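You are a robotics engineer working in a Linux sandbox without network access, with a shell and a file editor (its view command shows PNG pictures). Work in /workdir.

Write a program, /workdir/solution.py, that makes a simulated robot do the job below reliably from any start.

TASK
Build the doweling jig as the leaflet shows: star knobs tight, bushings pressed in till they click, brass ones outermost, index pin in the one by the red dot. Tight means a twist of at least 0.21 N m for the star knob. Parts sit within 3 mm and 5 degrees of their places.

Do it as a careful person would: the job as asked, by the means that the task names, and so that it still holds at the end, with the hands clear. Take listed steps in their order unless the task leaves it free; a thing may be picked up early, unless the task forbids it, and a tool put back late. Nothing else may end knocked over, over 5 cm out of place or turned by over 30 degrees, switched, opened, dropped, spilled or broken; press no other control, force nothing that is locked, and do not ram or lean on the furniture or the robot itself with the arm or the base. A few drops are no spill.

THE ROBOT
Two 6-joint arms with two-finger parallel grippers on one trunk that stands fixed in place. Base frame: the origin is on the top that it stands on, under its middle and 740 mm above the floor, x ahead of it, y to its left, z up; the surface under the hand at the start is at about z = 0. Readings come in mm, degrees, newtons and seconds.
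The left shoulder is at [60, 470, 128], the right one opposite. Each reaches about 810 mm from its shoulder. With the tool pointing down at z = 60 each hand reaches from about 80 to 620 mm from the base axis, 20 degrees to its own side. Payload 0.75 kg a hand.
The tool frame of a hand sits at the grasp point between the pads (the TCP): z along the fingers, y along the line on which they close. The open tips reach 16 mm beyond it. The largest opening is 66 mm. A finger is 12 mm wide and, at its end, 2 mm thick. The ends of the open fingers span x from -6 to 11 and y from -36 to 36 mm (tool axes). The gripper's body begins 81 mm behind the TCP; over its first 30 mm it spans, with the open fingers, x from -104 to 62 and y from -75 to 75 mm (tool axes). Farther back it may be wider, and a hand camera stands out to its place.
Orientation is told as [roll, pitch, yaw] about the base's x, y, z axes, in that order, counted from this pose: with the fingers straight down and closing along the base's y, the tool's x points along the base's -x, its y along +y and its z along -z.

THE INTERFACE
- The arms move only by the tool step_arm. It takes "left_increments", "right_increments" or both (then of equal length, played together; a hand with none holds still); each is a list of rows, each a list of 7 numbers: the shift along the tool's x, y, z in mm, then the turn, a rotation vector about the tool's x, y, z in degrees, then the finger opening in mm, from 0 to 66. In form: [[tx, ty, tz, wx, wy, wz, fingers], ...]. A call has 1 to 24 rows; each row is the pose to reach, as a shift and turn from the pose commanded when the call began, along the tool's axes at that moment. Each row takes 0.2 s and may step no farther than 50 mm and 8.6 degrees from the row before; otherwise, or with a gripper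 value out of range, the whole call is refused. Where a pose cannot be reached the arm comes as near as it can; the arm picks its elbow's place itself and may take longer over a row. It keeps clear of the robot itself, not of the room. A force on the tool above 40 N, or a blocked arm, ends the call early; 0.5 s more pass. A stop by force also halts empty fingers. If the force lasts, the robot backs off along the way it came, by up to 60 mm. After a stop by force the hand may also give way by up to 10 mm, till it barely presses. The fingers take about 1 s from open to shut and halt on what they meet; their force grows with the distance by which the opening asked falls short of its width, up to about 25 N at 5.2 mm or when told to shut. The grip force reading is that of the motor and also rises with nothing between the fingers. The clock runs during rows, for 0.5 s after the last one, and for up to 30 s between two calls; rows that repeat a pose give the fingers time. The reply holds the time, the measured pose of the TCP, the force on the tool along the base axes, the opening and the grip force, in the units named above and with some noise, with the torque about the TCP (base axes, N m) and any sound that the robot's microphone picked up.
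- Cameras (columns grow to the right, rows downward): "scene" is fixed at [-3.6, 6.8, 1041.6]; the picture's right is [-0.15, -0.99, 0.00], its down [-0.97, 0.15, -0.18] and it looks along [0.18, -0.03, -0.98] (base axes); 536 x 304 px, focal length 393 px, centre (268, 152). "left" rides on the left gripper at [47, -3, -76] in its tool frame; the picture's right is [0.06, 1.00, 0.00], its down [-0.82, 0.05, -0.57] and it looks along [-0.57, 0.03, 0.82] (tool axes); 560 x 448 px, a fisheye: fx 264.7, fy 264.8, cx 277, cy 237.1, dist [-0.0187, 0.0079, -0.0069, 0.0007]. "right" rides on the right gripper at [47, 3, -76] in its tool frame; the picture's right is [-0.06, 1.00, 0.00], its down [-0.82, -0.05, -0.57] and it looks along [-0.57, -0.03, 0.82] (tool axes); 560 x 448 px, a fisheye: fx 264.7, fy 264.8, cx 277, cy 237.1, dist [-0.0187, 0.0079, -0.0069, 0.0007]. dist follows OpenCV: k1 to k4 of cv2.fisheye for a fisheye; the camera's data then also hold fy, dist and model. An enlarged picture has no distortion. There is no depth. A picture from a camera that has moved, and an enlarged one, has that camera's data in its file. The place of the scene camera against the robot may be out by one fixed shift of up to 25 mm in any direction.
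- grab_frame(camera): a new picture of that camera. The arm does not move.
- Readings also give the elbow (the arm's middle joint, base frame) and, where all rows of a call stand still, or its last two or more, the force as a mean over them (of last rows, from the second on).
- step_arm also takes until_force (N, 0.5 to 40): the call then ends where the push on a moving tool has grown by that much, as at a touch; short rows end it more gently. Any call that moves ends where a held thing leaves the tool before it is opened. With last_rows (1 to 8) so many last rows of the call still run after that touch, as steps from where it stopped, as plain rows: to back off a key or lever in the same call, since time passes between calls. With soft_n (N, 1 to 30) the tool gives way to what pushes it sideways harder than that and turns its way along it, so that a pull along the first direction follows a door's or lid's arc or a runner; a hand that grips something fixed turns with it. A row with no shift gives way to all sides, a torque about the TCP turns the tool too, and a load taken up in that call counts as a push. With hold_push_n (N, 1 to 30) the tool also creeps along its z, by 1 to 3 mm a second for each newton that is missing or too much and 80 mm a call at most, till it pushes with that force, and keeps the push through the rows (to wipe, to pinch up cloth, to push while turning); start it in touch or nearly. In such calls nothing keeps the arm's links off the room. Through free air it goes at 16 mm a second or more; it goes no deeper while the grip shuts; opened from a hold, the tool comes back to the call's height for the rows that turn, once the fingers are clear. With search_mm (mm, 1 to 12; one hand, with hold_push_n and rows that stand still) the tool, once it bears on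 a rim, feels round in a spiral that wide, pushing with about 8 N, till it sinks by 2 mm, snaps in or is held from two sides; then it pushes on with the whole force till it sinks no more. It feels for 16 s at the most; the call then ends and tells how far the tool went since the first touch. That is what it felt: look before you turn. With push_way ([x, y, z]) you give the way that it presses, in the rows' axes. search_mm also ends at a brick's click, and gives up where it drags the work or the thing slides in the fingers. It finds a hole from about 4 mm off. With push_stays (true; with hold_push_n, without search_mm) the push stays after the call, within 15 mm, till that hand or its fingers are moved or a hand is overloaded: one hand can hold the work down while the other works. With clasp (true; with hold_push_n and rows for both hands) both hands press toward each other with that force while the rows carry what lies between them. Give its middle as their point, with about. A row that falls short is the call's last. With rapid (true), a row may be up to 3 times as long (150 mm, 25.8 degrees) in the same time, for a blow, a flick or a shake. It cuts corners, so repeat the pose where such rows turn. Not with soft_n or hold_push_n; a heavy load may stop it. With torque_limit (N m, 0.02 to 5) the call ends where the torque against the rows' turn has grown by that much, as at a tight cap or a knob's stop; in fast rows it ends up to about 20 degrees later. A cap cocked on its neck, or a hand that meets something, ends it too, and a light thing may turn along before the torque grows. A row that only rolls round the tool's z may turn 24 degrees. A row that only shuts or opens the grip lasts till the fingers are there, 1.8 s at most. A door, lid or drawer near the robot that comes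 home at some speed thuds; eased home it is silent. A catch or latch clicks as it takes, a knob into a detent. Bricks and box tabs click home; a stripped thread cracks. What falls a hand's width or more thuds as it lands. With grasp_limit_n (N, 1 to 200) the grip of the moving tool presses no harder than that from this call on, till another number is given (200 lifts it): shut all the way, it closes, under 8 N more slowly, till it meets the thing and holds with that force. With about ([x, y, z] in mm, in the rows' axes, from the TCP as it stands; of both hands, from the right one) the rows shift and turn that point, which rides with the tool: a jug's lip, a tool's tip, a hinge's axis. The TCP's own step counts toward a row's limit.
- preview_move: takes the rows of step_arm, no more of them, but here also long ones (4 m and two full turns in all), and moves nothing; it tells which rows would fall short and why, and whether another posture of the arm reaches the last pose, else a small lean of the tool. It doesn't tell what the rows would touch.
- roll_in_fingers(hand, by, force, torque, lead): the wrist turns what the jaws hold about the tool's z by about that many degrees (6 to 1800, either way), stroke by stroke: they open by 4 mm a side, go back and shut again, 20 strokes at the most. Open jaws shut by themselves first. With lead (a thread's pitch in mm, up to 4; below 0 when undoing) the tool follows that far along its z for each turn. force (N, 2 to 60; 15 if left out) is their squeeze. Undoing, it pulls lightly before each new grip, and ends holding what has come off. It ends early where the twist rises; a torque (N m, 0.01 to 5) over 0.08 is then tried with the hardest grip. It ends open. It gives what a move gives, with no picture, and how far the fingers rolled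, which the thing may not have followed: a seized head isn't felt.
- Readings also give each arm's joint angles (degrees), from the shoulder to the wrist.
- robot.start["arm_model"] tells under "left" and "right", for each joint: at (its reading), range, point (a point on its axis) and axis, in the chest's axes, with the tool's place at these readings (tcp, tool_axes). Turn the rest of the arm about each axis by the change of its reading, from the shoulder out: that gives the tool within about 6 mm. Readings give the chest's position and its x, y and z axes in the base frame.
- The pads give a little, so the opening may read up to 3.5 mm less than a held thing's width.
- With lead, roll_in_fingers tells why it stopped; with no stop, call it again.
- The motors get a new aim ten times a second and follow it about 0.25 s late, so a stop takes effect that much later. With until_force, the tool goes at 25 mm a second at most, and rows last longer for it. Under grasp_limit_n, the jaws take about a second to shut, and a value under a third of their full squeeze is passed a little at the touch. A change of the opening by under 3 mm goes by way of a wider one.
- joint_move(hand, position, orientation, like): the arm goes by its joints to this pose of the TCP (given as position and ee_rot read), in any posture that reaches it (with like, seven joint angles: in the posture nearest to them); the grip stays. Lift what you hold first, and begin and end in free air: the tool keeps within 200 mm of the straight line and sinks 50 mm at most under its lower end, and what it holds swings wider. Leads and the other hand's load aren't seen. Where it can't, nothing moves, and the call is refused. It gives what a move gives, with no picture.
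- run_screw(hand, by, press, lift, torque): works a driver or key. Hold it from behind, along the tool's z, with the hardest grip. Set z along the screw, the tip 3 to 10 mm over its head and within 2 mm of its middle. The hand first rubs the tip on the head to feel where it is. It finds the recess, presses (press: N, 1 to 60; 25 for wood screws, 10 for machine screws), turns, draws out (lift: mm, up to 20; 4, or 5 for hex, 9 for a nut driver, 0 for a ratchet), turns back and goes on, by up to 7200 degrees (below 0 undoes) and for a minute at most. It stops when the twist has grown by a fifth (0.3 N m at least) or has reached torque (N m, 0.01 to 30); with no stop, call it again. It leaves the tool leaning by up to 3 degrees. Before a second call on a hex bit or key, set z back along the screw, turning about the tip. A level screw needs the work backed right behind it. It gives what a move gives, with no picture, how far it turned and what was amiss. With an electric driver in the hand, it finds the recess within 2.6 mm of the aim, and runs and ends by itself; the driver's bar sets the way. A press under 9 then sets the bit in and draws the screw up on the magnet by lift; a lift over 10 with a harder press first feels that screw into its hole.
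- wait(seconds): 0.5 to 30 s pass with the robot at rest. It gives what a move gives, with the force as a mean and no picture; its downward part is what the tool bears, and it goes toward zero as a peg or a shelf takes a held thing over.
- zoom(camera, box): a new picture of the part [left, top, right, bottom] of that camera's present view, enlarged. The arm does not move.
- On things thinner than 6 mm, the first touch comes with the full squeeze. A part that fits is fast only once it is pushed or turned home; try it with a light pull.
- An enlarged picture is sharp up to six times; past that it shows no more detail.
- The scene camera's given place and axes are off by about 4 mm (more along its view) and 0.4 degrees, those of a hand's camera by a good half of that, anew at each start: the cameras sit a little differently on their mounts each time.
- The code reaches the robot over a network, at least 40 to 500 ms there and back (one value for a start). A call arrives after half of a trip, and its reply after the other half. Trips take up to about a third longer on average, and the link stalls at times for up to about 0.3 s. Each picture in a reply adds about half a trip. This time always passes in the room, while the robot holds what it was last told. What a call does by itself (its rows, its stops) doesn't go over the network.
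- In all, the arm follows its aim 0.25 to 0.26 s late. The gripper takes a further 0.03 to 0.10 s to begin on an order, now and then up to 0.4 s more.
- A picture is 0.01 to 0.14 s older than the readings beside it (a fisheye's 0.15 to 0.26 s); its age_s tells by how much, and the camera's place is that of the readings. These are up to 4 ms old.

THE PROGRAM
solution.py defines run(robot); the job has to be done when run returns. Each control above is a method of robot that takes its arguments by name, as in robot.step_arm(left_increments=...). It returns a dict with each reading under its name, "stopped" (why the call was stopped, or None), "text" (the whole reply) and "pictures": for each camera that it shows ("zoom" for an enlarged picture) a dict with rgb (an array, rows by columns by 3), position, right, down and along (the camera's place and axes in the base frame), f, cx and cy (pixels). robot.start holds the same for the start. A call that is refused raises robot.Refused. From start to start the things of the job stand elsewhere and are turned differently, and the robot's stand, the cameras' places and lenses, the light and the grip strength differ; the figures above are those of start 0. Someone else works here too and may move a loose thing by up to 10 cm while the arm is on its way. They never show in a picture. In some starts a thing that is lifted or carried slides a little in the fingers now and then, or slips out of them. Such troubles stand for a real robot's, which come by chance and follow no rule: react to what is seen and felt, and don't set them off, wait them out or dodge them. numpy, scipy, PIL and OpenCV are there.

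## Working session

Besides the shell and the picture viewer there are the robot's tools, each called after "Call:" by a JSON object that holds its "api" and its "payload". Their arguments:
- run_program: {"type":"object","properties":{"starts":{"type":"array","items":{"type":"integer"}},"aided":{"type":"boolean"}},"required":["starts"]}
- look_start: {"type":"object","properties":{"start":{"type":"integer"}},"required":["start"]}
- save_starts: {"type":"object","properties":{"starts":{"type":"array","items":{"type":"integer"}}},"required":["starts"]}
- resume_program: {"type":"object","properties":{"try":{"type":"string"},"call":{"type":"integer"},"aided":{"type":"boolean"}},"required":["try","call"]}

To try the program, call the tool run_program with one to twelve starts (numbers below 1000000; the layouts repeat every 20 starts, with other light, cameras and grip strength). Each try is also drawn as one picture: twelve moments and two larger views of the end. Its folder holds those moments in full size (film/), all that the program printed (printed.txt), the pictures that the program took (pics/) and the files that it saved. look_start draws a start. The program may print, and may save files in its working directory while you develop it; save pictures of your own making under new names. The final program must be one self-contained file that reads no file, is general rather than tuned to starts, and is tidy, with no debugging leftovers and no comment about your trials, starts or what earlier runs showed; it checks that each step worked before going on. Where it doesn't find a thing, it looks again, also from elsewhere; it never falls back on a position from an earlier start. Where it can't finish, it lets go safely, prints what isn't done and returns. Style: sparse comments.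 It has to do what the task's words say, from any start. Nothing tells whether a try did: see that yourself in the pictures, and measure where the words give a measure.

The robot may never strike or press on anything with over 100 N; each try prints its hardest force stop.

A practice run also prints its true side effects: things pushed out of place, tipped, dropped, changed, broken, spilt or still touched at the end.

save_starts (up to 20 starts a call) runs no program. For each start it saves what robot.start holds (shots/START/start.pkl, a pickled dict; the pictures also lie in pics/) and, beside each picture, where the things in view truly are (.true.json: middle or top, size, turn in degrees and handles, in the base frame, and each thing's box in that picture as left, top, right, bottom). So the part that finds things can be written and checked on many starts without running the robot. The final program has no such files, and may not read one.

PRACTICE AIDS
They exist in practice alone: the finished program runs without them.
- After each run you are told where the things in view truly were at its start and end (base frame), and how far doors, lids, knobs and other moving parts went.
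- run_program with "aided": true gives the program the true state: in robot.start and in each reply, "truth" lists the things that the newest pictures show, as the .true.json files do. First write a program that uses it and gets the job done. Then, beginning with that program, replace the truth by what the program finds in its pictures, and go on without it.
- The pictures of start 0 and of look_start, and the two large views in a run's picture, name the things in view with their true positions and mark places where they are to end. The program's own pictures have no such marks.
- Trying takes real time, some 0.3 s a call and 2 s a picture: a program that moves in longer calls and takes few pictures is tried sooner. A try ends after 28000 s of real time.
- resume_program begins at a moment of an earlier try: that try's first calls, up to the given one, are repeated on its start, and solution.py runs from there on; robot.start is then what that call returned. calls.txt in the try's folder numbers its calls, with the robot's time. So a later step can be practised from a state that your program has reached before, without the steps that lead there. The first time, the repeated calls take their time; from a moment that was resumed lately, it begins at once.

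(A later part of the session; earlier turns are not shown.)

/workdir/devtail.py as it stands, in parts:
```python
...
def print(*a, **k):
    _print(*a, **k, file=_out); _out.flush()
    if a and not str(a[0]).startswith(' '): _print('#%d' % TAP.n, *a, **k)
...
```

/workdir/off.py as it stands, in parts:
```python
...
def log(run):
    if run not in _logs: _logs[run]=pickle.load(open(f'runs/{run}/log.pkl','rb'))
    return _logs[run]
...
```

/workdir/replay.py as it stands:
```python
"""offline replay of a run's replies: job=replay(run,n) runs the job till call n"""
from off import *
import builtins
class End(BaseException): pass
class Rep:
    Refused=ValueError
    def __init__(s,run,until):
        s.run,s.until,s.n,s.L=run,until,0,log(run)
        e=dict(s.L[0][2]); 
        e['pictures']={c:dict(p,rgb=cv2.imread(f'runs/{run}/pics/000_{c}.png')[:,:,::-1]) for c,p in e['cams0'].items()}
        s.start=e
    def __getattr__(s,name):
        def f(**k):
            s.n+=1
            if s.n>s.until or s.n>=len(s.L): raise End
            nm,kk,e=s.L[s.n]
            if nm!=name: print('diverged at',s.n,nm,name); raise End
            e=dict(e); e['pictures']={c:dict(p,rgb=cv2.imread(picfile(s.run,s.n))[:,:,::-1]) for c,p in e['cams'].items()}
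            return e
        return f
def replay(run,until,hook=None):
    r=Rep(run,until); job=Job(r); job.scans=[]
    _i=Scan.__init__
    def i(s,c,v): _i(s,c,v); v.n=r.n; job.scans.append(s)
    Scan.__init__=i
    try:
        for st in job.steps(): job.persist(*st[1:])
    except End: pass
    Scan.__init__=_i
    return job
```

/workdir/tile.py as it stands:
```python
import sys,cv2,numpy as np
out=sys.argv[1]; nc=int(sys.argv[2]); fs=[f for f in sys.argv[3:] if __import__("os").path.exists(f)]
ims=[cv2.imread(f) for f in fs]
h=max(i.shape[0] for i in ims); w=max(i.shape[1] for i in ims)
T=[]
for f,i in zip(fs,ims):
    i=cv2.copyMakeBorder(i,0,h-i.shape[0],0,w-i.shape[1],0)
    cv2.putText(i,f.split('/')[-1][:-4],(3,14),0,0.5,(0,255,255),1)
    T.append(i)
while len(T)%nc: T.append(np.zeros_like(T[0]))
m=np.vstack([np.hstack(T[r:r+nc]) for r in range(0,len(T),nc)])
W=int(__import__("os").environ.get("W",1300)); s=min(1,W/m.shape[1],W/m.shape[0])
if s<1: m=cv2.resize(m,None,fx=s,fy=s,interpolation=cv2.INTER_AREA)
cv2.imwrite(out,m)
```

```bash
cd /workdir && for s in 61 65 67 69 72 76; do echo == $s; awk '/== step/{printf "\n%s: ", $4} / dipped /{d=$0; sub(/.*dipped /,"",d); sub(/\] .*/,"]",d); printf "dip%s ", d} / wiggled /{d=$0; sub(/.*wiggled /,"",d); sub(/\] .*/,"]",d); printf "WIG%s ", d} / push /{printf "p%s ", $3} /BAD/{printf "BAD "}' runs/018_start$s/detail.txt | tr -s ' ' | grep -v -E "survey|lay_fence" | cut -c5- | tr '\n' '|'; echo; done
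```

```text
== 61
|plate: dip[-1.7 -1.1 -0.1] WIG[-1.8 0.4 -0.1] WIG[ -1.4 3.5 -11. ] |washer: dip[-0.3 0.2 -6.3] |washer: dip[-0.6 0.9 -7.9] |knob: dip[-0.2 0.8 -1.7] |knob: dip[ 0.2 -0.6 -2. ] |bushing: dip[-0.1 -0.6 -3.6] p6 |bushing: dip[-0.3 -0.5 -5. ] p6 |bushing: dip[ 0.5 -0.5 -4. ] p6 |bushing: dip[ 0.1 -0.3 -5.1] p6 |bushing: dip[ 0.1 -0.7 -4.4] p6 |bushing: dip[ 0.4 0.2 -2.6] p6 |pin: dip[-0.7 1.2 -2.7] |
== 65
|plate: dip[ 0.2 0.2 -3.2] |washer: dip[-0.2 0.7 -5.7] |washer: dip[ 0.2 0.9 -4.6] |knob: dip[-0.3 -1. -1.6] |knob: dip[-0.7 0.6 -1.2] |bushing: dip[-0.1 1.4 0.4] WIG[-0.2 -0.1 -0. ] WIG[-0.4 -1.2 -0.5] dip[0.1 1.6 0.2] WIG[-0.3 -1.4 -3.8] p6 |bushing: dip[ 0.1 0.1 -2.6] p6 |bushing: dip[-0.2 2.1 0.5] WIG[-0.3 -1.3 -0.7] WIG[-0.2 -2.7 -5.9] p6 |bushing: dip[ 0.3 0.4 -2.1] WIG[-0.8 -2.7 -6.7] p6 |bushing: dip[-0.3 -0.7 -5. ] p6 |bushing: dip[ 0.1 0.4 -2.3] |pin: dip[-0.2 -0.2 -3.2] |
== 67
|plate: dip[ 0.5 -0.8 1.1] WIG[ 0.4 -0.3 0.9] WIG[ 0.6 -0.8 0.7] dip[ 0.2 0.5 -5.8] |washer: dip[ 0.4 -0.4 -4.6] |washer: dip[-0.2 0.9 -6. ] |knob: dip[ 0.3 -0.6 -1.9] |knob: dip[ 1.3 -0.3 -1. ] |bushing: dip[-0.2 -0.4 -3. ] p6 |bushing: dip[-0.1 -0.7 -4.4] p6 |bushing: dip[ 0.4 -1. -2.1] WIG[-0.2 -2.5 -5.6] p6 |bushing: dip[ 0.2 0.2 -3.6] p6 |bushing: dip[-0.3 0.1 -4.5] p6 |bushing: dip[ 0.3 -0.2 -3.2] p6 |pin: dip[ 0.1 -0.5 -4.9] |
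== 69
|plate: dip[-0.3 0.4 -5. ] |washer: dip[-0.3 1.1 -5.5] |washer: dip[ 0.2 0.9 -3.6] |knob: dip[-0.1 -1.4 -1.8] |knob: dip[-0. 0.1 -1.4] |bushing: dip[ 0.2 -0.7 -5.7] p6 |bushing: dip[-0.2 0.5 -3.2] p6 |bushing: dip[ 0.3 0.1 -3.5] p6 |bushing: dip[-0. -0.7 -4.6] p6 |bushing: dip[ 0.4 0.3 -2.8] p6 |bushing: dip[-0.2 -0.3 -3.8] p6 |pin: dip[-1.2 -0.5 0. ] WIG[-1.3 -1.1 -3.9] |
== 72
|plate: dip[ 0.1 0.2 -3.5] |washer: dip[-0.4 0.7 -5. ] |washer: dip[ 0. 0.2 -4.2] |knob: dip[ 0.1 0.1 -2.2] |knob: dip[-0.1 1.3 -1.6] |bushing: dip[-0.3 -0.7 -4.6] p6 |bushing: dip[-0.2 -0.2 -4.7] p6 |bushing: dip[-0.3 -0.1 -2.5] p6 |bushing: dip[ 0.3 0.1 -4.9] p6 |bushing: dip[ 0.4 -0.1 -3.2] p6 |bushing: dip[-0.1 -0.9 -3.8] p6 |pin: dip[ 0. 0.5 -3.8] |
== 76
|plate: dip[-0.1 1.1 -4.7] |washer: dip[ 0.2 0.7 -4.7] |washer: dip[ 0.7 0.3 -5.5] |knob: dip[ 0.9 0.1 -0.9] |knob: dip[ 0.9 1.4 -1.1] |bushing: dip[ 0.1 -0.7 -0.5] WIG[-0.3 -1.5 -8.3] p6 |bushing: dip[-0.2 -1.5 -6.2] p6 p12 |bushing: dip[-0.1 -0.2 -5.1] p6 |bushing: dip[-0.2 -0.3 -4.6] p6 |bushing: dip[-0.1 -1.3 -6.1] p6 |bushing: dip[ 1.5 1.7 -0.2] WIG[-0.6 -2.1 -6.9] p6 p12 |pin: dip[ 0. 0.7 -4.6] |
```

Call:
{"api": "run_program", "payload": {"starts": [80,82,83,84,86,88,90,91,93,94,95,97]}}

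```text
start 80: the program ran to its end; ended at 823 s after 410 calls; force stops 0; side effects: none; picture: runs/019_start80/film.png
truly, at the start (base frame, mm): beech jig fence middle [263.0, 62.0, 26.0], turned -167.0 degrees; drilled jig plate middle [339.0, 330.0, 14.0], turned 75.0 degrees; index pin middle [330.0, -181.0, 24.0], turned 144.0 degrees; thick washer middle [190.0, 255.0, 24.0], turned -90.0 degrees; thick washer middle [190.0, 205.0, 24.0], turned -90.0 degrees; brass drill bushing middle [239.0, -205.0, 35.0], turned -89.0 degrees; steel drill bushing middle [187.0, -205.0, 35.0], turned -89.0 degrees; steel drill bushing middle [189.0, -355.0, 35.0], turned -89.0 degrees; steel drill bushing middle [240.0, -255.0, 35.0], turned -89.0 degrees; steel drill bushing middle [189.0, -305.0, 35.0], turned -89.0 degrees; brass drill bushing middle [188.0, -255.0, 35.0], turned -89.0 degrees; star knob middle [91.0, -52.0, 12.0], turned 47.0 degrees; star knob middle [7.0, -277.0, 12.0], turned -88.0 degrees; leaflet middle [540.0, 86.0, 133.0], turned -98.0 degrees; bushing block middle [214.0, -280.0, 18.0], turned -89.0 degrees
truly, at the end (base frame, mm): beech jig fence middle [248.0, -57.0, 26.0], turned 18.0 degrees; drilled jig plate middle [252.0, -67.0, 36.0], turned 18.0 degrees; index pin middle [181.0, -108.0, 44.0], turned -136.0 degrees; thick washer middle [146.0, -90.0, 44.0], turned -109.0 degrees; thick washer middle [351.0, -23.0, 44.0], turned -80.0 degrees; brass drill bushing middle [181.0, -108.0, 41.0], turned -35.0 degrees; steel drill bushing middle [272.0, -78.0, 41.0], turned -95.0 degrees; steel drill bushing middle [211.0, -98.0, 41.0], turned -64.0 degrees; steel drill bushing middle [302.0, -68.0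, 41.0], turned -76.0 degrees; steel drill bushing middle [242.0, -88.0, 41.0], turned -70.0 degrees; brass drill bushing middle [333.0, -58.0, 41.0], turned -97.0 degrees; star knob middle [146.0, -90.0, 58.0], turned 46.0 degrees; star knob middle [351.0, -23.0, 58.0], turned 85.0 degrees; bushing block middle [215.0, -279.0, 18.0], turned -89.0 degrees; leaflet middle [540.0, 86.0, 133.0], turned -98.0 degrees
#252 Trying again: the steel bushing did not go in.
#409 The jig is built.
#410 sim 823 s real 1544 s cpu 44 s

start 82: the program ran to its end; ended at 960 s after 431 calls; force stops 0; side effects: none; picture: runs/019_start82/film.png
truly, at the start (base frame, mm): beech jig fence middle [272.0, 52.0, 26.0], turned -89.0 degrees; drilled jig plate middle [365.0, 222.0, 14.0], turned -100.0 degrees; index pin middle [434.0, -247.0, 24.0], turned 72.0 degrees; thick washer middle [240.0, 305.0, 24.0], turned -90.0 degrees; thick washer middle [240.0, 255.0, 24.0], turned -90.0 degrees; brass drill bushing middle [302.0, -167.0, 35.0], turned -88.0 degrees; steel drill bushing middle [250.0, -169.0, 35.0], turned -88.0 degrees; steel drill bushing middle [256.0, -319.0, 35.0], turned -88.0 degrees; steel drill bushing middle [304.0, -217.0, 35.0], turned -88.0 degrees; steel drill bushing middle [254.0, -269.0, 35.0], turned -88.0 degrees; brass drill bushing middle [252.0, -219.0, 35.0], turned -88.0 degrees; star knob middle [190.0, -95.0, 12.0], turned -148.0 degrees; star knob middle [50.0, -180.0, 12.0], turned -82.0 degrees; bushing block middle [279.0, -243.0, 18.0], turned -88.0 degrees; leaflet middle [560.0, 102.0, 133.0], turned -88.0 degrees
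truly, at the end (base frame, mm): beech jig fence middle [244.0, 30.0, 26.0], turned -22.0 degrees; drilled jig plate middle [240.0, 20.0, 36.0], turned -22.0 degrees; index pin middle [160.0, 36.0, 44.0], turned 129.0 degrees; thick washer middle [144.0, 71.0, 44.0], turned -130.0 degrees; thick washer middle [344.0, -11.0, 44.0], turned -105.0 degrees; brass drill bushing middle [160.0, 36.0, 41.0], turned -50.0 degrees; steel drill bushing middle [248.0, -1.0, 41.0], turned -74.0 degrees; steel drill bushing middle [189.0, 23.0, 41.0], turned -42.0 degrees; steel drill bushing middle [278.0, -13.0, 41.0], turned -73.0 degrees; steel drill bushing middle [219.0, 11.0, 41.0], turned -71.0 degrees; brass drill bushing middle [308.0, -26.0, 41.0], turned -83.0 degrees; star knob middle [343.0, -11.0, 58.0], turned 87.0 degrees; star knob middle [144.0, 71.0, 58.0], turned 174.0 degrees; bushing block middle [278.0, -242.0, 18.0], turned -89.0 degrees; leaflet middle [560.0, 102.0, 133.0], turned -88.0 degrees
#71 Trying again: the left arm stopped in row 8 (left hand): the held thing left the tool; the commanded pose is now the measured one.
#430 The jig is built.
#431 sim 960 s real 1595 s cpu 48 s

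start 83: the program ran to its end; ended at 472 s after 195 calls; force stops 0; side effects: none; picture: runs/019_start83/film.png
truly, at the start (base frame, mm): beech jig fence middle [365.0, -60.0, 26.0], turned -118.0 degrees; drilled jig plate middle [215.0, 305.0, 13.0], turned 168.0 degrees; index pin middle [408.0, -249.0, 24.0], turned -15.0 degrees; thick washer middle [240.0, 205.0, 24.0], turned -90.0 degrees; thick washer middle [240.0, 155.0, 24.0], turned -90.0 degrees; brass drill bushing middle [304.0, -296.0, 35.0], turned -83.0 degrees; steel drill bushing middle [253.0, -303.0, 35.0], turned -83.0 degrees; steel drill bushing middle [272.0, -452.0, 35.0], turned -83.0 degrees; steel drill bushing middle [311.0, -346.0, 35.0], turned -83.0 degrees; steel drill bushing middle [266.0, -402.0, 35.0], turned -83.0 degrees; brass drill bushing middle [259.0, -353.0, 35.0], turned -83.0 degrees; star knob middle [197.0, -183.0, 12.0], turned -149.0 degrees; star knob middle [113.0, -275.0, 12.0], turned 84.0 degrees; small primed panel middle [389.0, 650.0, 78.0], turned -90.0 degrees; small primed panel middle [320.0, 650.0, 78.0], turned -90.0 degrees; bushing block middle [288.0, -374.0, 18.0], turned -83.0 degrees
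truly, at the end (base frame, mm): beech jig fence middle [269.0, -51.0, 26.0], turned -162.0 degrees; drilled jig plate middle [273.0, -64.0, 48.0], turned 17.0 degrees; index pin middle [408.0, -249.0, 24.0], turned -15.0 degrees; thick washer middle [240.0, 205.0, 24.0], turned -90.0 degrees; thick washer middle [353.0, 225.0, 2.0], turned -66.0 degrees; brass drill bushing middle [304.0, -296.0, 35.0], turned -83.0 degrees; steel drill bushing middle [253.0, -303.0, 35.0], turned -83.0 degrees; steel drill bushing middle [272.0, -452.0, 35.0], turned -83.0 degrees; steel drill bushing middle [311.0, -346.0, 35.0], turned -83.0 degrees; steel drill bushing middle [266.0, -402.0, 35.0], turned -83.0 degrees; brass drill bushing middle [259.0, -353.0, 35.0], turned -83.0 degrees; star knob middle [197.0, -183.0, 12.0], turned -149.0 degrees; star knob middle [113.0, -275.0, 12.0], turned 84.0 degrees; bushing block middle [288.0, -374.0, 18.0], turned -83.0 degrees; small primed panel middle [320.0, 650.0, 78.0], turned -90.0 degrees; small primed panel middle [389.0, 650.0, 78.0], turned -90.0 degrees
#60 Trying again: the plate is not where it was.
#87 Trying again: the plate did not go in.
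#91 Trying again: the fence is not where it was.
#130 Trying again: the plate is not where it was.
#162 Trying again: the fence is nowhere to be seen.
#190 Trying again: the washer cannot be set in with this grip.
#192 Trying again: no hand can take the washer to its place.
#194 Stopped: no hand can take the washer to its place. Not done: washer, washer, star knob, star knob, steel bushing, steel bushing, steel bushing, steel bushing, brass bushing, brass bushing, index pin.
#195 sim 472 s real 871 s cpu 38 s

start 84: the program ran to its end; ended at 1092 s after 569 calls; force stops 0; side effects: none; picture: runs/019_start84/film.png
truly, at the start (base frame, mm): beech jig fence middle [191.0, 17.0, 26.0], turned -112.0 degrees; drilled jig plate middle [287.0, 370.0, 13.0], turned -77.0 degrees; index pin middle [328.0, -264.0, 24.0], turned -19.0 degrees; thick washer middle [140.0, 305.0, 24.0], turned -90.0 degrees; thick washer middle [140.0, 255.0, 24.0], turned -90.0 degrees; brass drill bushing middle [240.0, -160.0, 35.0], turned -89.0 degrees; steel drill bushing middle [188.0, -160.0, 35.0], turned -89.0 degrees; steel drill bushing middle [189.0, -310.0, 35.0], turned -89.0 degrees; steel drill bushing middle [240.0, -210.0, 35.0], turned -89.0 degrees; steel drill bushing middle [189.0, -260.0, 35.0], turned -89.0 degrees; brass drill bushing middle [188.0, -210.0, 35.0], turned -89.0 degrees; star knob middle [92.0, -262.0, 12.0], turned -144.0 degrees; leaflet middle [448.0, -4.0, 133.0], turned -95.0 degrees; bushing block middle [214.0, -235.0, 18.0], turned -89.0 degrees
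truly, at the end (base frame, mm): beech jig fence middle [197.0, 16.0, 26.0], turned -29.0 degrees; drilled jig plate middle [192.0, 7.0, 36.0], turned -30.0 degrees; index pin middle [113.0, 36.0, 68.0], turned -168.0 degrees; thick washer middle [103.0, 69.0, 44.0], turned -123.0 degrees; thick washer middle [290.0, -37.0, 44.0], turned -97.0 degrees; brass drill bushing middle [114.0, 32.0, 41.0], turned -66.0 degrees; steel drill bushing middle [197.0, -15.0, 41.0], turned -84.0 degrees; steel drill bushing middle [142.0, 16.0, 41.0], turned -64.0 degrees; steel drill bushing middle [225.0, -31.0, 41.0], turned -80.0 degrees; steel drill bushing middle [170.0, 0.0, 41.0], turned -72.0 degrees; brass drill bushing middle [253.0, -47.0, 41.0], turned -102.0 degrees; star knob middle [291.0, -37.0, 58.0], turned 95.0 degrees; star knob middle [103.0, 69.0, 58.0], turned 24.0 degrees; bushing block middle [214.0, -235.0, 18.0], turned -89.0 degrees; small primed panel middle [290.0, 750.0, 78.0], turned -90.0 degrees; small primed panel middle [220.0, 750.0, 78.0], turned -90.0 degrees
#86 Trying again: the plate did not go in.
#443 Trying again: the index pin is not where it was.
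#474 Trying again: the index pin is nowhere to be seen.
#505 Trying again: the index pin is nowhere to be seen.
#536 Trying again: the index pin is nowhere to be seen.
#567 Stopped: the index pin is nowhere to be seen. Not done: index pin.
#569 sim 1092 s real 1922 s cpu 69 s

start 86: the program ran to its end; ended at 770 s after 429 calls; force stops 0; side effects: none; picture: runs/019_start86/film.png
truly, at the start (base frame, mm): beech jig fence middle [344.0, -104.0, 26.0], turned -81.0 degrees; drilled jig plate middle [206.0, 289.0, 12.0], turned -18.0 degrees; index pin middle [347.0, -276.0, 24.0], turned 69.0 degrees; thick washer middle [190.0, 155.0, 24.0], turned -90.0 degrees; thick washer middle [190.0, 105.0, 24.0], turned -90.0 degrees; brass drill bushing middle [287.0, -337.0, 35.0], turned -87.0 degrees; steel drill bushing middle [235.0, -339.0, 35.0], turned -87.0 degrees; steel drill bushing middle [243.0, -489.0, 35.0], turned -87.0 degrees; steel drill bushing middle [290.0, -387.0, 35.0], turned -87.0 degrees; steel drill bushing middle [240.0, -439.0, 35.0], turned -87.0 degrees; brass drill bushing middle [238.0, -389.0, 35.0], turned -87.0 degrees; star knob middle [48.0, -179.0, 12.0], turned 96.0 degrees; star knob middle [101.0, -347.0, 12.0], turned 28.0 degrees; small primed panel middle [340.0, 600.0, 78.0], turned -90.0 degrees; small primed panel middle [270.0, 600.0, 78.0], turned -90.0 degrees; bushing block middle [265.0, -413.0, 18.0], turned -87.0 degrees
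truly, at the end (base frame, mm): beech jig fence middle [204.0, -43.0, 26.0], turned -161.0 degrees; drilled jig plate middle [208.0, -53.0, 36.0], turned 19.0 degrees; index pin middle [137.0, -95.0, 44.0], turned 165.0 degrees; thick washer middle [102.0, -79.0, 44.0], turned -106.0 degrees; thick washer middle [306.0, -8.0, 44.0], turned -94.0 degrees; brass drill bushing middle [137.0, -95.0, 41.0], turned -96.0 degrees; steel drill bushing middle [228.0, -64.0, 41.0], turned -49.0 degrees; steel drill bushing middle [168.0, -85.0, 41.0], turned -3.0 degrees; steel drill bushing middle [258.0, -53.0, 41.0], turned -50.0 degrees; steel drill bushing middle [198.0, -74.0, 41.0], turned -37.0 degrees; brass drill bushing middle [289.0, -43.0, 41.0], turned -49.0 degrees; star knob middle [306.0, -8.0, 58.0], turned -90.0 degrees; star knob middle [102.0, -79.0, 58.0], turned 152.0 degrees; bushing block middle [265.0, -415.0, 18.0], turned -87.0 degrees; small primed panel middle [270.0, 600.0, 78.0], turned -90.0 degrees; small primed panel middle [340.0, 600.0, 78.0], turned -90.0 degrees
#428 The jig is built.
#429 sim 770 s real 1407 s cpu 45 s

start 88: the program did not end by itself; ended at 81 s after 39 calls; force stops 0; side effects: none; picture: runs/019_start88/film.png
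truly, at the start (base frame, mm): beech jig fence middle [351.0, -80.0, 26.0], turned 81.0 degrees; drilled jig plate middle [164.0, 208.0, 11.0], turned 163.0 degrees; index pin middle [381.0, -414.0, 29.0], turned -84.0 degrees; thick washer middle [240.0, 105.0, 24.0], turned -90.0 degrees; thick washer middle [240.0, 55.0, 24.0], turned -90.0 degrees; brass drill bushing middle [371.0, -315.0, 35.0], turned -84.0 degrees; steel drill bushing middle [319.0, -320.0, 35.0], turned -84.0 degrees; steel drill bushing middle [335.0, -469.0, 35.0], turned -84.0 degrees; steel drill bushing middle [376.0, -365.0, 35.0], turned -84.0 degrees; steel drill bushing middle [330.0, -420.0, 35.0], turned -84.0 degrees; brass drill bushing middle [324.0, -370.0, 35.0], turned -84.0 degrees; star knob middle [225.0, -254.0, 12.0], turned -7.0 degrees; star knob middle [204.0, -509.0, 12.0], turned -55.0 degrees; small primed panel middle [389.0, 550.0, 78.0], turned -90.0 degrees; small primed panel middle [320.0, 550.0, 78.0], turned -90.0 degrees; bushing block middle [353.0, -392.0, 18.0], turned -84.0 degrees
truly, at the end (base frame, mm): beech jig fence middle [351.0, -80.0, 26.0], turned 81.0 degrees; drilled jig plate middle [164.0, 208.0, 11.0], turned 163.0 degrees; index pin middle [381.0, -414.0, 29.0], turned -84.0 degrees; thick washer middle [240.0, 105.0, 24.0], turned -90.0 degrees; thick washer middle [240.0, 55.0, 24.0], turned -90.0 degrees; brass drill bushing middle [371.0, -315.0, 35.0], turned -84.0 degrees; steel drill bushing middle [319.0, -320.0, 35.0], turned -84.0 degrees; steel drill bushing middle [335.0, -469.0, 35.0], turned -84.0 degrees; steel drill bushing middle [376.0, -365.0, 35.0], turned -84.0 degrees; steel drill bushing middle [330.0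, -420.0, 35.0], turned -84.0 degrees; brass drill bushing middle [324.0, -370.0, 35.0], turned -84.0 degrees; star knob middle [225.0, -254.0, 12.0], turned -7.0 degrees; star knob middle [204.0, -509.0, 12.0], turned -55.0 degrees; small primed panel middle [320.0, 550.0, 78.0], turned -90.0 degrees; small primed panel middle [389.0, 550.0, 78.0], turned -90.0 degrees; bushing block middle [353.0, -392.0, 18.0], turned -84.0 degrees

start 90: the program ran to its end; ended at 359 s after 141 calls; force stops 0; side effects: dj plate is still touched; picture: runs/019_start90/film.png
truly, at the start (base frame, mm): beech jig fence middle [323.0, 127.0, 26.0], turned -89.0 degrees; drilled jig plate middle [211.0, 274.0, 16.0], turned -90.0 degrees; index pin middle [415.0, -318.0, 24.0], turned 146.0 degrees; thick washer middle [140.0, 255.0, 24.0], turned -90.0 degrees; thick washer middle [140.0, 205.0, 24.0], turned -90.0 degrees; brass drill bushing middle [234.0, -152.0, 35.0], turned -63.0 degrees; steel drill bushing middle [188.0, -175.0, 35.0], turned -63.0 degrees; steel drill bushing middle [257.0, -309.0, 35.0], turned -63.0 degrees; steel drill bushing middle [257.0, -196.0, 35.0], turned -63.0 degrees; steel drill bushing middle [234.0, -264.0, 35.0], turned -63.0 degrees; brass drill bushing middle [211.0, -220.0, 35.0], turned -63.0 degrees; star knob middle [54.0, -155.0, 12.0], turned -175.0 degrees; star knob middle [96.0, -251.0, 12.0], turned -13.0 degrees; leaflet middle [475.0, 103.0, 133.0], turned -92.0 degrees; bushing block middle [245.0, -230.0, 18.0], turned -63.0 degrees
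truly, at the end (base frame, mm): beech jig fence middle [210.0, -47.0, 26.0], turned -160.0 degrees; drilled jig plate middle [305.0, 411.0, 201.0], turned 0.0 degrees; index pin middle [415.0, -318.0, 24.0], turned 146.0 degrees; thick washer middle [140.0, 255.0, 24.0], turned -90.0 degrees; thick washer middle [140.0, 205.0, 24.0], turned -90.0 degrees; brass drill bushing middle [234.0, -152.0, 35.0], turned -63.0 degrees; steel drill bushing middle [188.0, -175.0, 35.0], turned -63.0 degrees; steel drill bushing middle [257.0, -309.0, 35.0], turned -63.0 degrees; steel drill bushing middle [257.0, -196.0, 35.0], turned -63.0 degrees; steel drill bushing middle [234.0, -264.0, 35.0], turned -63.0 degrees; brass drill bushing middle [211.0, -220.0, 35.0], turned -63.0 degrees; star knob middle [54.0, -155.0, 12.0], turned -175.0 degrees; star knob middle [96.0, -251.0, 12.0], turned -13.0 degrees; bushing block middle [245.0, -230.0, 18.0], turned -63.0 degrees; small primed panel middle [289.0, 700.0, 78.0], turned -90.0 degrees; small primed panel middle [220.0, 700.0, 78.0], turned -90.0 degrees
#84 Trying again: the plate did not go in.
#97 Trying again: the plate did not go in.
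#110 Trying again: the plate did not go in.
#127 Trying again: the plate did not go in.
#139 Stopped: the plate did not go in. Not done: plate, washer, washer, star knob, star knob, steel bushing, steel bushing, steel bushing, steel bushing, brass bushing, brass bushing, index pin.
#141 sim 359 s real 671 s cpu 27 s

start 91: the program ran to its end; ended at 851 s after 411 calls; force stops 0; side effects: none; picture: runs/019_start91/film.png
truly, at the start (base frame, mm): beech jig fence middle [298.0, 149.0, 26.0], turned -179.0 degrees; drilled jig plate middle [319.0, 325.0, 16.0], turned -89.0 degrees; index pin middle [410.0, -149.0, 24.0], turned 26.0 degrees; thick washer middle [240.0, 305.0, 24.0], turned -90.0 degrees; thick washer middle [240.0, 255.0, 24.0], turned -90.0 degrees; brass drill bushing middle [342.0, -158.0, 35.0], turned -87.0 degrees; steel drill bushing middle [291.0, -161.0, 35.0], turned -87.0 degrees; steel drill bushing middle [299.0, -311.0, 35.0], turned -87.0 degrees; steel drill bushing middle [345.0, -208.0, 35.0], turned -87.0 degrees; steel drill bushing middle [296.0, -261.0, 35.0], turned -87.0 degrees; brass drill bushing middle [293.0, -211.0, 35.0], turned -87.0 degrees; star knob middle [185.0, -51.0, 12.0], turned -146.0 degrees; star knob middle [122.0, -125.0, 12.0], turned 168.0 degrees; bushing block middle [320.0, -235.0, 18.0], turned -87.0 degrees; leaflet middle [583.0, 134.0, 133.0], turned -80.0 degrees
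truly, at the end (base frame, mm): beech jig fence middle [250.0, 32.0, 26.0], turned 164.0 degrees; drilled jig plate middle [248.0, 22.0, 36.0], turned -16.0 degrees; index pin middle [166.0, 28.0, 44.0], turned 71.0 degrees; thick washer middle [146.0, 62.0, 44.0], turned -119.0 degrees; thick washer middle [354.0, 2.0, 44.0], turned -90.0 degrees; brass drill bushing middle [166.0, 28.0, 41.0], turned -44.0 degrees; steel drill bushing middle [228.0, 10.0, 41.0], turned -61.0 degrees; steel drill bushing middle [259.0, 2.0, 41.0], turned -40.0 degrees; steel drill bushing middle [289.0, -7.0, 41.0], turned -57.0 degrees; steel drill bushing middle [197.0, 19.0, 41.0], turned -58.0 degrees; brass drill bushing middle [320.0, -16.0, 41.0], turned -70.0 degrees; star knob middle [354.0, 3.0, 58.0], turned 94.0 degrees; star knob middle [147.0, 62.0, 58.0], turned 54.0 degrees; bushing block middle [320.0, -235.0, 18.0], turned -87.0 degrees; leaflet middle [583.0, 134.0, 133.0], turned -80.0 degrees
#323 Trying again: the steel bushing did not go in.
#410 The jig is built.
#411 sim 851 s real 1472 s cpu 46 s

start 93: the program did not end by itself; ended at 63 s after 29 calls; force stops 0; side effects: none; picture: runs/019_start93/film.png
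truly, at the start (base frame, mm): beech jig fence middle [145.0, -3.0, 26.0], turned -98.0 degrees; drilled jig plate middle [254.0, 283.0, 16.0], turned 73.0 degrees; index pin middle [301.0, -276.0, 29.0], turned -98.0 degrees; thick washer middle [140.0, 205.0, 24.0], turned -90.0 degrees; thick washer middle [140.0, 155.0, 24.0], turned -90.0 degrees; brass drill bushing middle [314.0, -177.0, 35.0], turned -98.0 degrees; steel drill bushing middle [263.0, -170.0, 35.0], turned -98.0 degrees; steel drill bushing middle [243.0, -319.0, 35.0], turned -98.0 degrees; steel drill bushing middle [307.0, -226.0, 35.0], turned -98.0 degrees; steel drill bushing middle [249.0, -269.0, 35.0], turned -98.0 degrees; brass drill bushing middle [256.0, -220.0, 35.0], turned -98.0 degrees; star knob middle [64.0, -197.0, 12.0], turned -82.0 degrees; star knob middle [172.0, -236.0, 12.0], turned -6.0 degrees; leaflet middle [473.0, 26.0, 133.0], turned -85.0 degrees; bushing block middle [278.0, -248.0, 18.0], turned -98.0 degrees
truly, at the end (base frame, mm): beech jig fence middle [145.0, -3.0, 26.0], turned -98.0 degrees; drilled jig plate middle [254.0, 283.0, 16.0], turned 73.0 degrees; index pin middle [301.0, -276.0, 29.0], turned -98.0 degrees; thick washer middle [140.0, 205.0, 24.0], turned -90.0 degrees; thick washer middle [140.0, 155.0, 24.0], turned -90.0 degrees; brass drill bushing middle [314.0, -177.0, 35.0], turned -98.0 degrees; steel drill bushing middle [263.0, -170.0, 35.0], turned -98.0 degrees; steel drill bushing middle [243.0, -319.0, 35.0], turned -98.0 degrees; steel drill bushing middle [307.0, -226.0, 35.0], turned -98.0 degrees; steel drill bushing middle [249.0, -269.0, 35.0], turned -98.0 degrees; brass drill bushing middle [256.0, -220.0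, 35.0], turned -98.0 degrees; star knob middle [64.0, -197.0, 12.0], turned -82.0 degrees; star knob middle [172.0, -236.0, 12.0], turned -6.0 degrees; bushing block middle [278.0, -248.0, 18.0], turned -98.0 degrees; leaflet middle [473.0, 26.0, 133.0], turned -85.0 degrees

start 94: the program ran to its end; ended at 729 s after 400 calls; force stops 0; side effects: none; picture: runs/019_start94/film.png
truly, at the start (base frame, mm): beech jig fence middle [285.0, 96.0, 26.0], turned 117.0 degrees; drilled jig plate middle [329.0, 435.0, 14.0], turned 92.0 degrees; index pin middle [465.0, -167.0, 24.0], turned 69.0 degrees; thick washer middle [240.0, 305.0, 24.0], turned -90.0 degrees; thick washer middle [240.0, 255.0, 24.0], turned -90.0 degrees; brass drill bushing middle [346.0, -159.0, 35.0], turned -100.0 degrees; steel drill bushing middle [295.0, -150.0, 35.0], turned -100.0 degrees; steel drill bushing middle [268.0, -297.0, 35.0], turned -100.0 degrees; steel drill bushing middle [337.0, -208.0, 35.0], turned -100.0 degrees; steel drill bushing middle [277.0, -248.0, 35.0], turned -100.0 degrees; brass drill bushing middle [286.0, -199.0, 35.0], turned -100.0 degrees; star knob middle [120.0, -40.0, 12.0], turned 91.0 degrees; star knob middle [125.0, -166.0, 12.0], turned 11.0 degrees; leaflet middle [562.0, 117.0, 133.0], turned -77.0 degrees; bushing block middle [307.0, -228.0, 18.0], turned -100.0 degrees
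truly, at the end (base frame, mm): beech jig fence middle [222.0, 32.0, 26.0], turned 160.0 degrees; drilled jig plate middle [218.0, 22.0, 36.0], turned -20.0 degrees; index pin middle [137.0, 34.0, 44.0], turned 164.0 degrees; thick washer middle [121.0, 70.0, 44.0], turned -130.0 degrees; thick washer middle [323.0, -6.0, 44.0], turned -110.0 degrees; brass drill bushing middle [137.0, 34.0, 41.0], turned -63.0 degrees; steel drill bushing middle [167.0, 23.0, 41.0], turned -74.0 degrees; steel drill bushing middle [227.0, 1.0, 41.0], turned -74.0 degrees; steel drill bushing middle [257.0, -10.0, 41.0], turned -80.0 degrees; steel drill bushing middle [197.0, 12.0, 41.0], turned -84.0 degrees; brass drill bushing middle [287.0, -21.0, 41.0], turned -97.0 degrees; star knob middle [121.0, 69.0, 58.0], turned -86.0 degrees; star knob middle [323.0, -5.0, 58.0], turned -91.0 degrees; bushing block middle [307.0, -228.0, 18.0], turned -100.0 degrees; small primed panel middle [320.0, 750.0, 78.0], turned -90.0 degrees; small primed panel middle [390.0, 750.0, 78.0], turned -90.0 degrees
#399 The jig is built.
#400 sim 729 s real 1342 s cpu 45 s

start 95: the program ran to its end; ended at 402 s after 200 calls; force stops 0; side effects: none; picture: runs/019_start95/film.png
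truly, at the start (base frame, mm): beech jig fence middle [261.0, -92.0, 26.0], turned -174.0 degrees; drilled jig plate middle [358.0, 317.0, 11.0], turned -102.0 degrees; index pin middle [473.0, -265.0, 24.0], turned 172.0 degrees; thick washer middle [190.0, 305.0, 24.0], turned -90.0 degrees; thick washer middle [190.0, 255.0, 24.0], turned -90.0 degrees; brass drill bushing middle [296.0, -185.0, 35.0], turned -90.0 degrees; steel drill bushing middle [244.0, -185.0, 35.0], turned -90.0 degrees; steel drill bushing middle [244.0, -335.0, 35.0], turned -90.0 degrees; steel drill bushing middle [296.0, -235.0, 35.0], turned -90.0 degrees; steel drill bushing middle [244.0, -285.0, 35.0], turned -90.0 degrees; brass drill bushing middle [244.0, -235.0, 35.0], turned -90.0 degrees; star knob middle [-8.0, -112.0, 12.0], turned -62.0 degrees; star knob middle [148.0, -269.0, 12.0], turned -78.0 degrees; leaflet middle [555.0, 44.0, 133.0], turned -92.0 degrees; bushing block middle [270.0, -260.0, 18.0], turned -90.0 degrees
truly, at the end (base frame, mm): beech jig fence middle [219.0, -51.0, 26.0], turned -161.0 degrees; drilled jig plate middle [223.0, -61.0, 36.0], turned 19.0 degrees; index pin middle [473.0, -265.0, 24.0], turned 172.0 degrees; thick washer middle [117.0, -86.0, 44.0], turned -129.0 degrees; thick washer middle [321.0, -15.0, 44.0], turned -91.0 degrees; brass drill bushing middle [296.0, -185.0, 35.0], turned -90.0 degrees; steel drill bushing middle [244.0, -185.0, 35.0], turned -90.0 degrees; steel drill bushing middle [244.0, -335.0, 35.0], turned -90.0 degrees; steel drill bushing middle [296.0, -235.0, 35.0], turned -90.0 degrees; steel drill bushing middle [244.0, -285.0, 35.0], turned -90.0 degrees; brass drill bushing middle [244.0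, -235.0, 35.0], turned -90.0 degrees; star knob middle [-8.0, -112.0, 12.0], turned -62.0 degrees; star knob middle [321.0, -15.0, 58.0], turned 152.0 degrees; bushing block middle [270.0, -260.0, 18.0], turned -90.0 degrees; leaflet middle [555.0, 44.0, 133.0], turned -92.0 degrees
#186 Trying again: the left arm fell short of [  -6. -110.   60.].
#189 Trying again: the left arm fell short of [  -6. -110.   60.].
#192 Trying again: the left arm fell short of [  -6. -110.   60.].
#195 Trying again: the left arm fell short of [  -6. -110.   60.].
#198 Stopped: the left arm fell short of [  -6. -110.   60.]. Not done: star knob, steel bushing, steel bushing, steel bushing, steel bushing, brass bushing, brass bushing, index pin.
#200 sim 402 s real 758 s cpu 28 s

start 97: the program ran to its end; ended at 453 s after 213 calls; force stops 0; side effects: none; picture: runs/019_start97/film.png
truly, at the start (base frame, mm): beech jig fence middle [292.0, -57.0, 26.0], turned 95.0 degrees; drilled jig plate middle [189.0, 336.0, 14.0], turned -10.0 degrees; index pin middle [380.0, -347.0, 24.0], turned -96.0 degrees; thick washer middle [190.0, 255.0, 24.0], turned -90.0 degrees; thick washer middle [190.0, 205.0, 24.0], turned -90.0 degrees; brass drill bushing middle [268.0, -249.0, 35.0], turned -83.0 degrees; steel drill bushing middle [217.0, -255.0, 35.0], turned -83.0 degrees; steel drill bushing middle [234.0, -404.0, 35.0], turned -83.0 degrees; steel drill bushing middle [274.0, -299.0, 35.0], turned -83.0 degrees; steel drill bushing middle [228.0, -355.0, 35.0], turned -83.0 degrees; brass drill bushing middle [222.0, -305.0, 35.0], turned -83.0 degrees; star knob middle [190.0, -63.0, 12.0], turned -126.0 degrees; star knob middle [86.0, -274.0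, 12.0], turned 118.0 degrees; small primed panel middle [339.0, 700.0, 78.0], turned -90.0 degrees; small primed panel middle [270.0, 700.0, 78.0], turned -90.0 degrees; bushing block middle [251.0, -327.0, 18.0], turned -83.0 degrees
truly, at the end (base frame, mm): beech jig fence middle [219.0, 32.0, 26.0], turned -19.0 degrees; drilled jig plate middle [232.0, -19.0, 29.0], turned -19.0 degrees; index pin middle [380.0, -347.0, 24.0], turned -96.0 degrees; thick washer middle [190.0, 255.0, 24.0], turned -90.0 degrees; thick washer middle [190.0, 205.0, 24.0], turned -90.0 degrees; brass drill bushing middle [268.0, -249.0, 35.0], turned -83.0 degrees; steel drill bushing middle [217.0, -255.0, 35.0], turned -83.0 degrees; steel drill bushing middle [234.0, -404.0, 35.0], turned -83.0 degrees; steel drill bushing middle [274.0, -299.0, 35.0], turned -83.0 degrees; steel drill bushing middle [228.0, -355.0, 35.0], turned -83.0 degrees; brass drill bushing middle [222.0, -305.0, 35.0], turned -83.0 degrees; star knob middle [190.0, -63.0, 12.0], turned -126.0 degrees; star knob middle [86.0, -274.0, 12.0], turned 118.0 degrees; bushing block middle [251.0, -327.0, 18.0], turned -83.0 degrees; small primed panel middle [339.0, 700.0, 78.0], turned -90.0 degrees; small primed panel middle [270.0, 700.0, 78.0], turned -90.0 degrees
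#88 Trying again: the plate is not where it was.
#118 Trying again: the fence is nowhere to be seen.
#149 Trying again: the fence is nowhere to be seen.
#180 Trying again: the fence is nowhere to be seen.
#211 Stopped: the fence is nowhere to be seen. Not done: plate, washer, washer, star knob, star knob, steel bushing, steel bushing, steel bushing, steel bushing, brass bushing, brass bushing, index pin.
#213 sim 453 s real 745 s cpu 40 s
```

```bash
cd /workdir && for s in 88 93; do echo == $s; ls runs/019_start$s | grep -v "^fit"| tr '\n' ' '; cat runs/019_start$s/printed.txt | tail -5; tail -4 runs/019_start$s/detail.txt; tail -3 runs/019_start$s/calls.txt | cut -c1-200; done; sed -n '/step 2 /,/step 3 /p' runs/019_start90/detail.txt | cut -c1-150 | head -50;  sed -n '/step 2 /,/step 3 /p' runs/019_start97/detail.txt | cut -c1-150 | head -16
```

```text
== 88
calls.txt ck_0.pkl detail.txt film film.png pics printed.txt solution.py   #37 trial bushing q0.75 n36 s1
  #37 trial bushing q0.70 n37 s0
   pockets [0.47, 0.82, 0.0, 0.69, 0.72, 0.86, 0.84, 0.72] [0.11, 0.04, 0.0, 0.0, 0.03, 0.02, 0.29, 0.0] [0.12, 0.07, 0.0, 0.06, 0.09, 0.3, 0.47, 0.07]
  #39 trial star knob q0.83 n170 s12
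37 73.4 s zoom
38 80.5 s step_arm
39 80.6 s zoom
== 93
calls.txt ck_0.pkl detail.txt film film.png pics printed.txt solution.py   #5 match fence ok  q0.87 n64 s1 [-0.3  0.3 -0.1]
  #5 match plate ok  q1.00 n45 s6 [0.1 0.5 1.9]
  #3 match bushing block ok  q1.00 n42 s7 [-0.3  1.   0.5]
  #29 trial washer stand q1.00 n126 s2
27 58.7 s grab_frame
28 63.2 s step_arm
29 63.3 s zoom
 == step 2 fit_plate call 61 t 159
  #63 match plate ok  q0.62 n246 s7 / q0.63 n243 s2 [-1.4  2.9  0.1]
  #69 match plate ok  q0.70 n271 s0 / q0.70 n271 s0 [ 0.4 -0.3 -0.2] grip [2.9 0.1 6.4] tilt 0.1
  #71 match fence ok  q0.87 n83 s1 / q0.88 n83 s0 [ 0.6  0.2 -0.3]
  #73 match fence ok  q1.00 n29 s1 [-0.2  0.5 -0.2]
  #76 match plate ok  q0.69 n271 s0 / q0.69 n273 s0 [-0. -0. -0.] grip [2.9 0.1 6.5] tilt 0.1
  #81 aimed [ 0.8 -0.7  7.5] [-0.7  0.2  0.1] F [ 0.2  0.1 -3.8] w 57.5
  #82 dipped [0.7 0.1 0.3] [0.1 0.1 0. ] F [-4.  19.5  2.8] w 57.5
  #83 wiggled [0.4 1.  0.3] [0.3 0.  0.3] F [-1.7  3.5  9.5] w 57.5
  #84 wiggled [0.5 0.4 0.3] [-0.  -0.4  0. ] F [ 0.1 -0.5 10.1] w 57.5
Trying again: the plate did not go in.
  #88 match fence ok  q0.95 n75 s0 [ 0.2 -0.4 -0.1]
  #90 match fence ok  q1.00 n28 s0 [-0.1  0.2 -0. ]
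  #93 match plate ok  q0.70 n271 s2 / q0.72 n273 s0 [-0.1 -0.   0. ] grip [2.8 0.1 6.4] tilt 0.5
  #94 aimed [ 0.8 -1.1 10.5] [-1.1  0.9 -0. ] F [-1.7  7.9 -4.3] w 57.5
  #95 dipped [ 0.7 -0.5  0.4] [-0.2  0.9 -0.2] F [-1.3  4.8  6.2] w 57.5
  #96 wiggled [0.4 0.8 0.3] [0.3 0.8 0.2] F [-1.4  3.2  9.4] w 57.5
  #97 wiggled [-0.1  0.8  0.2] [ 0.4  0.6 -0.1] F [-2.1  7.6  9. ] w 57.5
Trying again: the plate did not go in.
  #101 match fence ok  q0.84 n78 s0 / q0.84 n78 s0 [-0.1 -0.2  0.2]
  #103 match fence ok  q1.00 n28 s0 [-0.   0.1 -0. ]
  #106 match plate ok  q0.68 n271 s1 / q0.68 n271 s0 [-0.   0.   0.1] grip [2.8 0.1 6.3] tilt 0.0
  #107 aimed [ 1.1 -0.8  8.8] [-0.8 -0.4 -0. ] F [  3.3 -14.   -0.5] w 57.5
  #108 dipped [ 1.2 -0.5  0.2] [-0.  -0.3 -0.2] F [-2.4 10.3  4. ] w 57.5
  #109 wiggled [0.4 0.8 0. ] [ 0.5 -0.5  0.5] F [ 0.3 -0.4 10.6] w 57.5
  #110 wiggled [ 0.5  0.6 -0.1] [ 0.6 -0.8 -0.5] F [ 1.8 -3.6 10.3] w 57.5
Trying again: the plate did not go in.
  #114 match fence ok  q0.87 n76 s0 / q0.87 n76 s0 [-0.  -0.2  0.1]
  #116 match fence ok  q1.00 n28 s0 [ 0.1 -0.2  0.1]
  #119 match plate ok  q0.72 n271 s4 / q0.72 n271 s0 [-0.  -0.   0.1] grip [2.8 0.1 6.2] tilt 1.0
  #124 aimed [ 1.5 -1.7  9.7] [-1.1  0.9 -0.1] F [  3.  -11.9  -0.6] w 57.5
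  #125 dipped [ 1.1 -1.4  0.2] [-0.4  0.8 -0.1] F [-3.9 16.   1.1] w 57.5
  #126 wiggled [ 0.6 -0.2  0.1] [0.1 0.7 0.2] F [ 2.  -9.5 13.4] w 57.5
  #127 wiggled [0.2 0.1 0.1] [0.3 0.5 0.2] F [-4.4 16.   5. ] w 57.5
Trying again: the plate did not go in.
  #131 match fence ok  q0.88 n80 s0 [ 0.5  0.2 -0. ]
  #133 match fence ok  q1.00 n28 s1 [-0.  -0.1  0. ]
  #136 match plate ok  q0.68 n271 s1 / q0.68 n273 s0 [0.1 0.  0.1] grip [2.9 0.1 6.2] tilt 0.6
  #136 aimed [ 1.  -1.1  8.1] [-0.9 -0.4 -0. ] F [  7.7 -26.6  -1.1] w 57.5
  #137 dipped [ 0.7 -1.   0.3] [-0.2 -0.4 -0.1] F [-3.4 13.3  3.8] w 57.5
  #138 wiggled [0.3 0.5 0.4] [ 0.3 -0.6  0.1] F [-1.6  3.2  9.8] w 57.5
  #139 wiggled [0.1 0.3 0.3] [ 0.3 -0.8  0.2] F [ 0.9 -1.5 10.2] w 57.5
Stopped: the plate did not go in. Not done: plate, washer, washer, star knob, star knob, steel bushing, steel bushing, steel bushing, steel bushing, b
sim 359 s real 671 s cpu 27 s
 == step 2 fit_plate call 58 t 122
  #61 match plate ok  q0.99 n233 s1 [ 0.5 -0.7 -0.5]
  #70 match plate ok  q0.97 n273 s7 [-0.7 -0.6  0.1] grip [4.6 0.1 6.3] tilt 5.5
  #72 match fence ok  q0.69 n137 s2 / q0.70 n138 s0 [ 0.7 -1.1  0. ]
  #74 match fence ok  q1.00 n28 s0 [-0.2 -0.2  0. ]
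  #77 match plate ok  q0.18 n273 s1 / q1.00 n276 s4 [-1.   0.3 -0.7] grip [5.6 0.1 7. ] tilt 17.9
  #82 aimed [ 1.2 -0.8  8.3] [  0.4 -12.3   0.4] F [ 2.9 -6.5 -1.5] w 57.4
  #83 dipped [ 1.5  0.8 -2.1] [ -0.2 -11.3  -0. ] F [-2.4  6.6  1.7] w 57.4
  #84 wiggled [ 0.2  3.7 -7.3] [ -0.6 -10.4  -0.1] F [0.1 1.7 6.3] w 57.4
  #85 down [-0.4 -1.2 15. ] [ 0.6 -0.5 -0.4] F [-8.9 16.9 16. ] w 57.4
  #88 match plate BAD q0.48 n247 s17 / q0.49 n252 s2 [0. 0. 0.]
Trying again: the plate is not where it was.
  #100 trial plate q0.45 n140 s0
  #100 trial plate q0.48 n133 s0
  #104 trial plate q0.31 n115 s0
  #104 trial plate q0.35 n119 s0
```

```bash
cd /workdir && ls runs/019_start88/printed.txt -la; W=1400 python tile.py view/a.png 3 runs/019_start90/fit0063.jpg runs/019_start90/fit0069.jpg runs/019_start90/fit0071.jpg runs/019_start97/fit0070.jpg runs/019_start97/fit0077.jpg runs/019_start97/fit0088.jpg; cat > t1.py <<'EOF'
from replay import *
import time,resource
for run in ('019_start88',):
    print(os.path.exists(f'runs/{run}/log.pkl'))
EOF
python t1.py; free -m; dmesg 2>/dev/null | tail -3
```

```text
-rw-r--r-- 1 agent agent 0 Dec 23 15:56 runs/019_start88/printed.txt
False
               total        used        free      shared  buff/cache   available
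Mem:            3984         352        2697          13        1162        3632
Swap:              0           0           0
```

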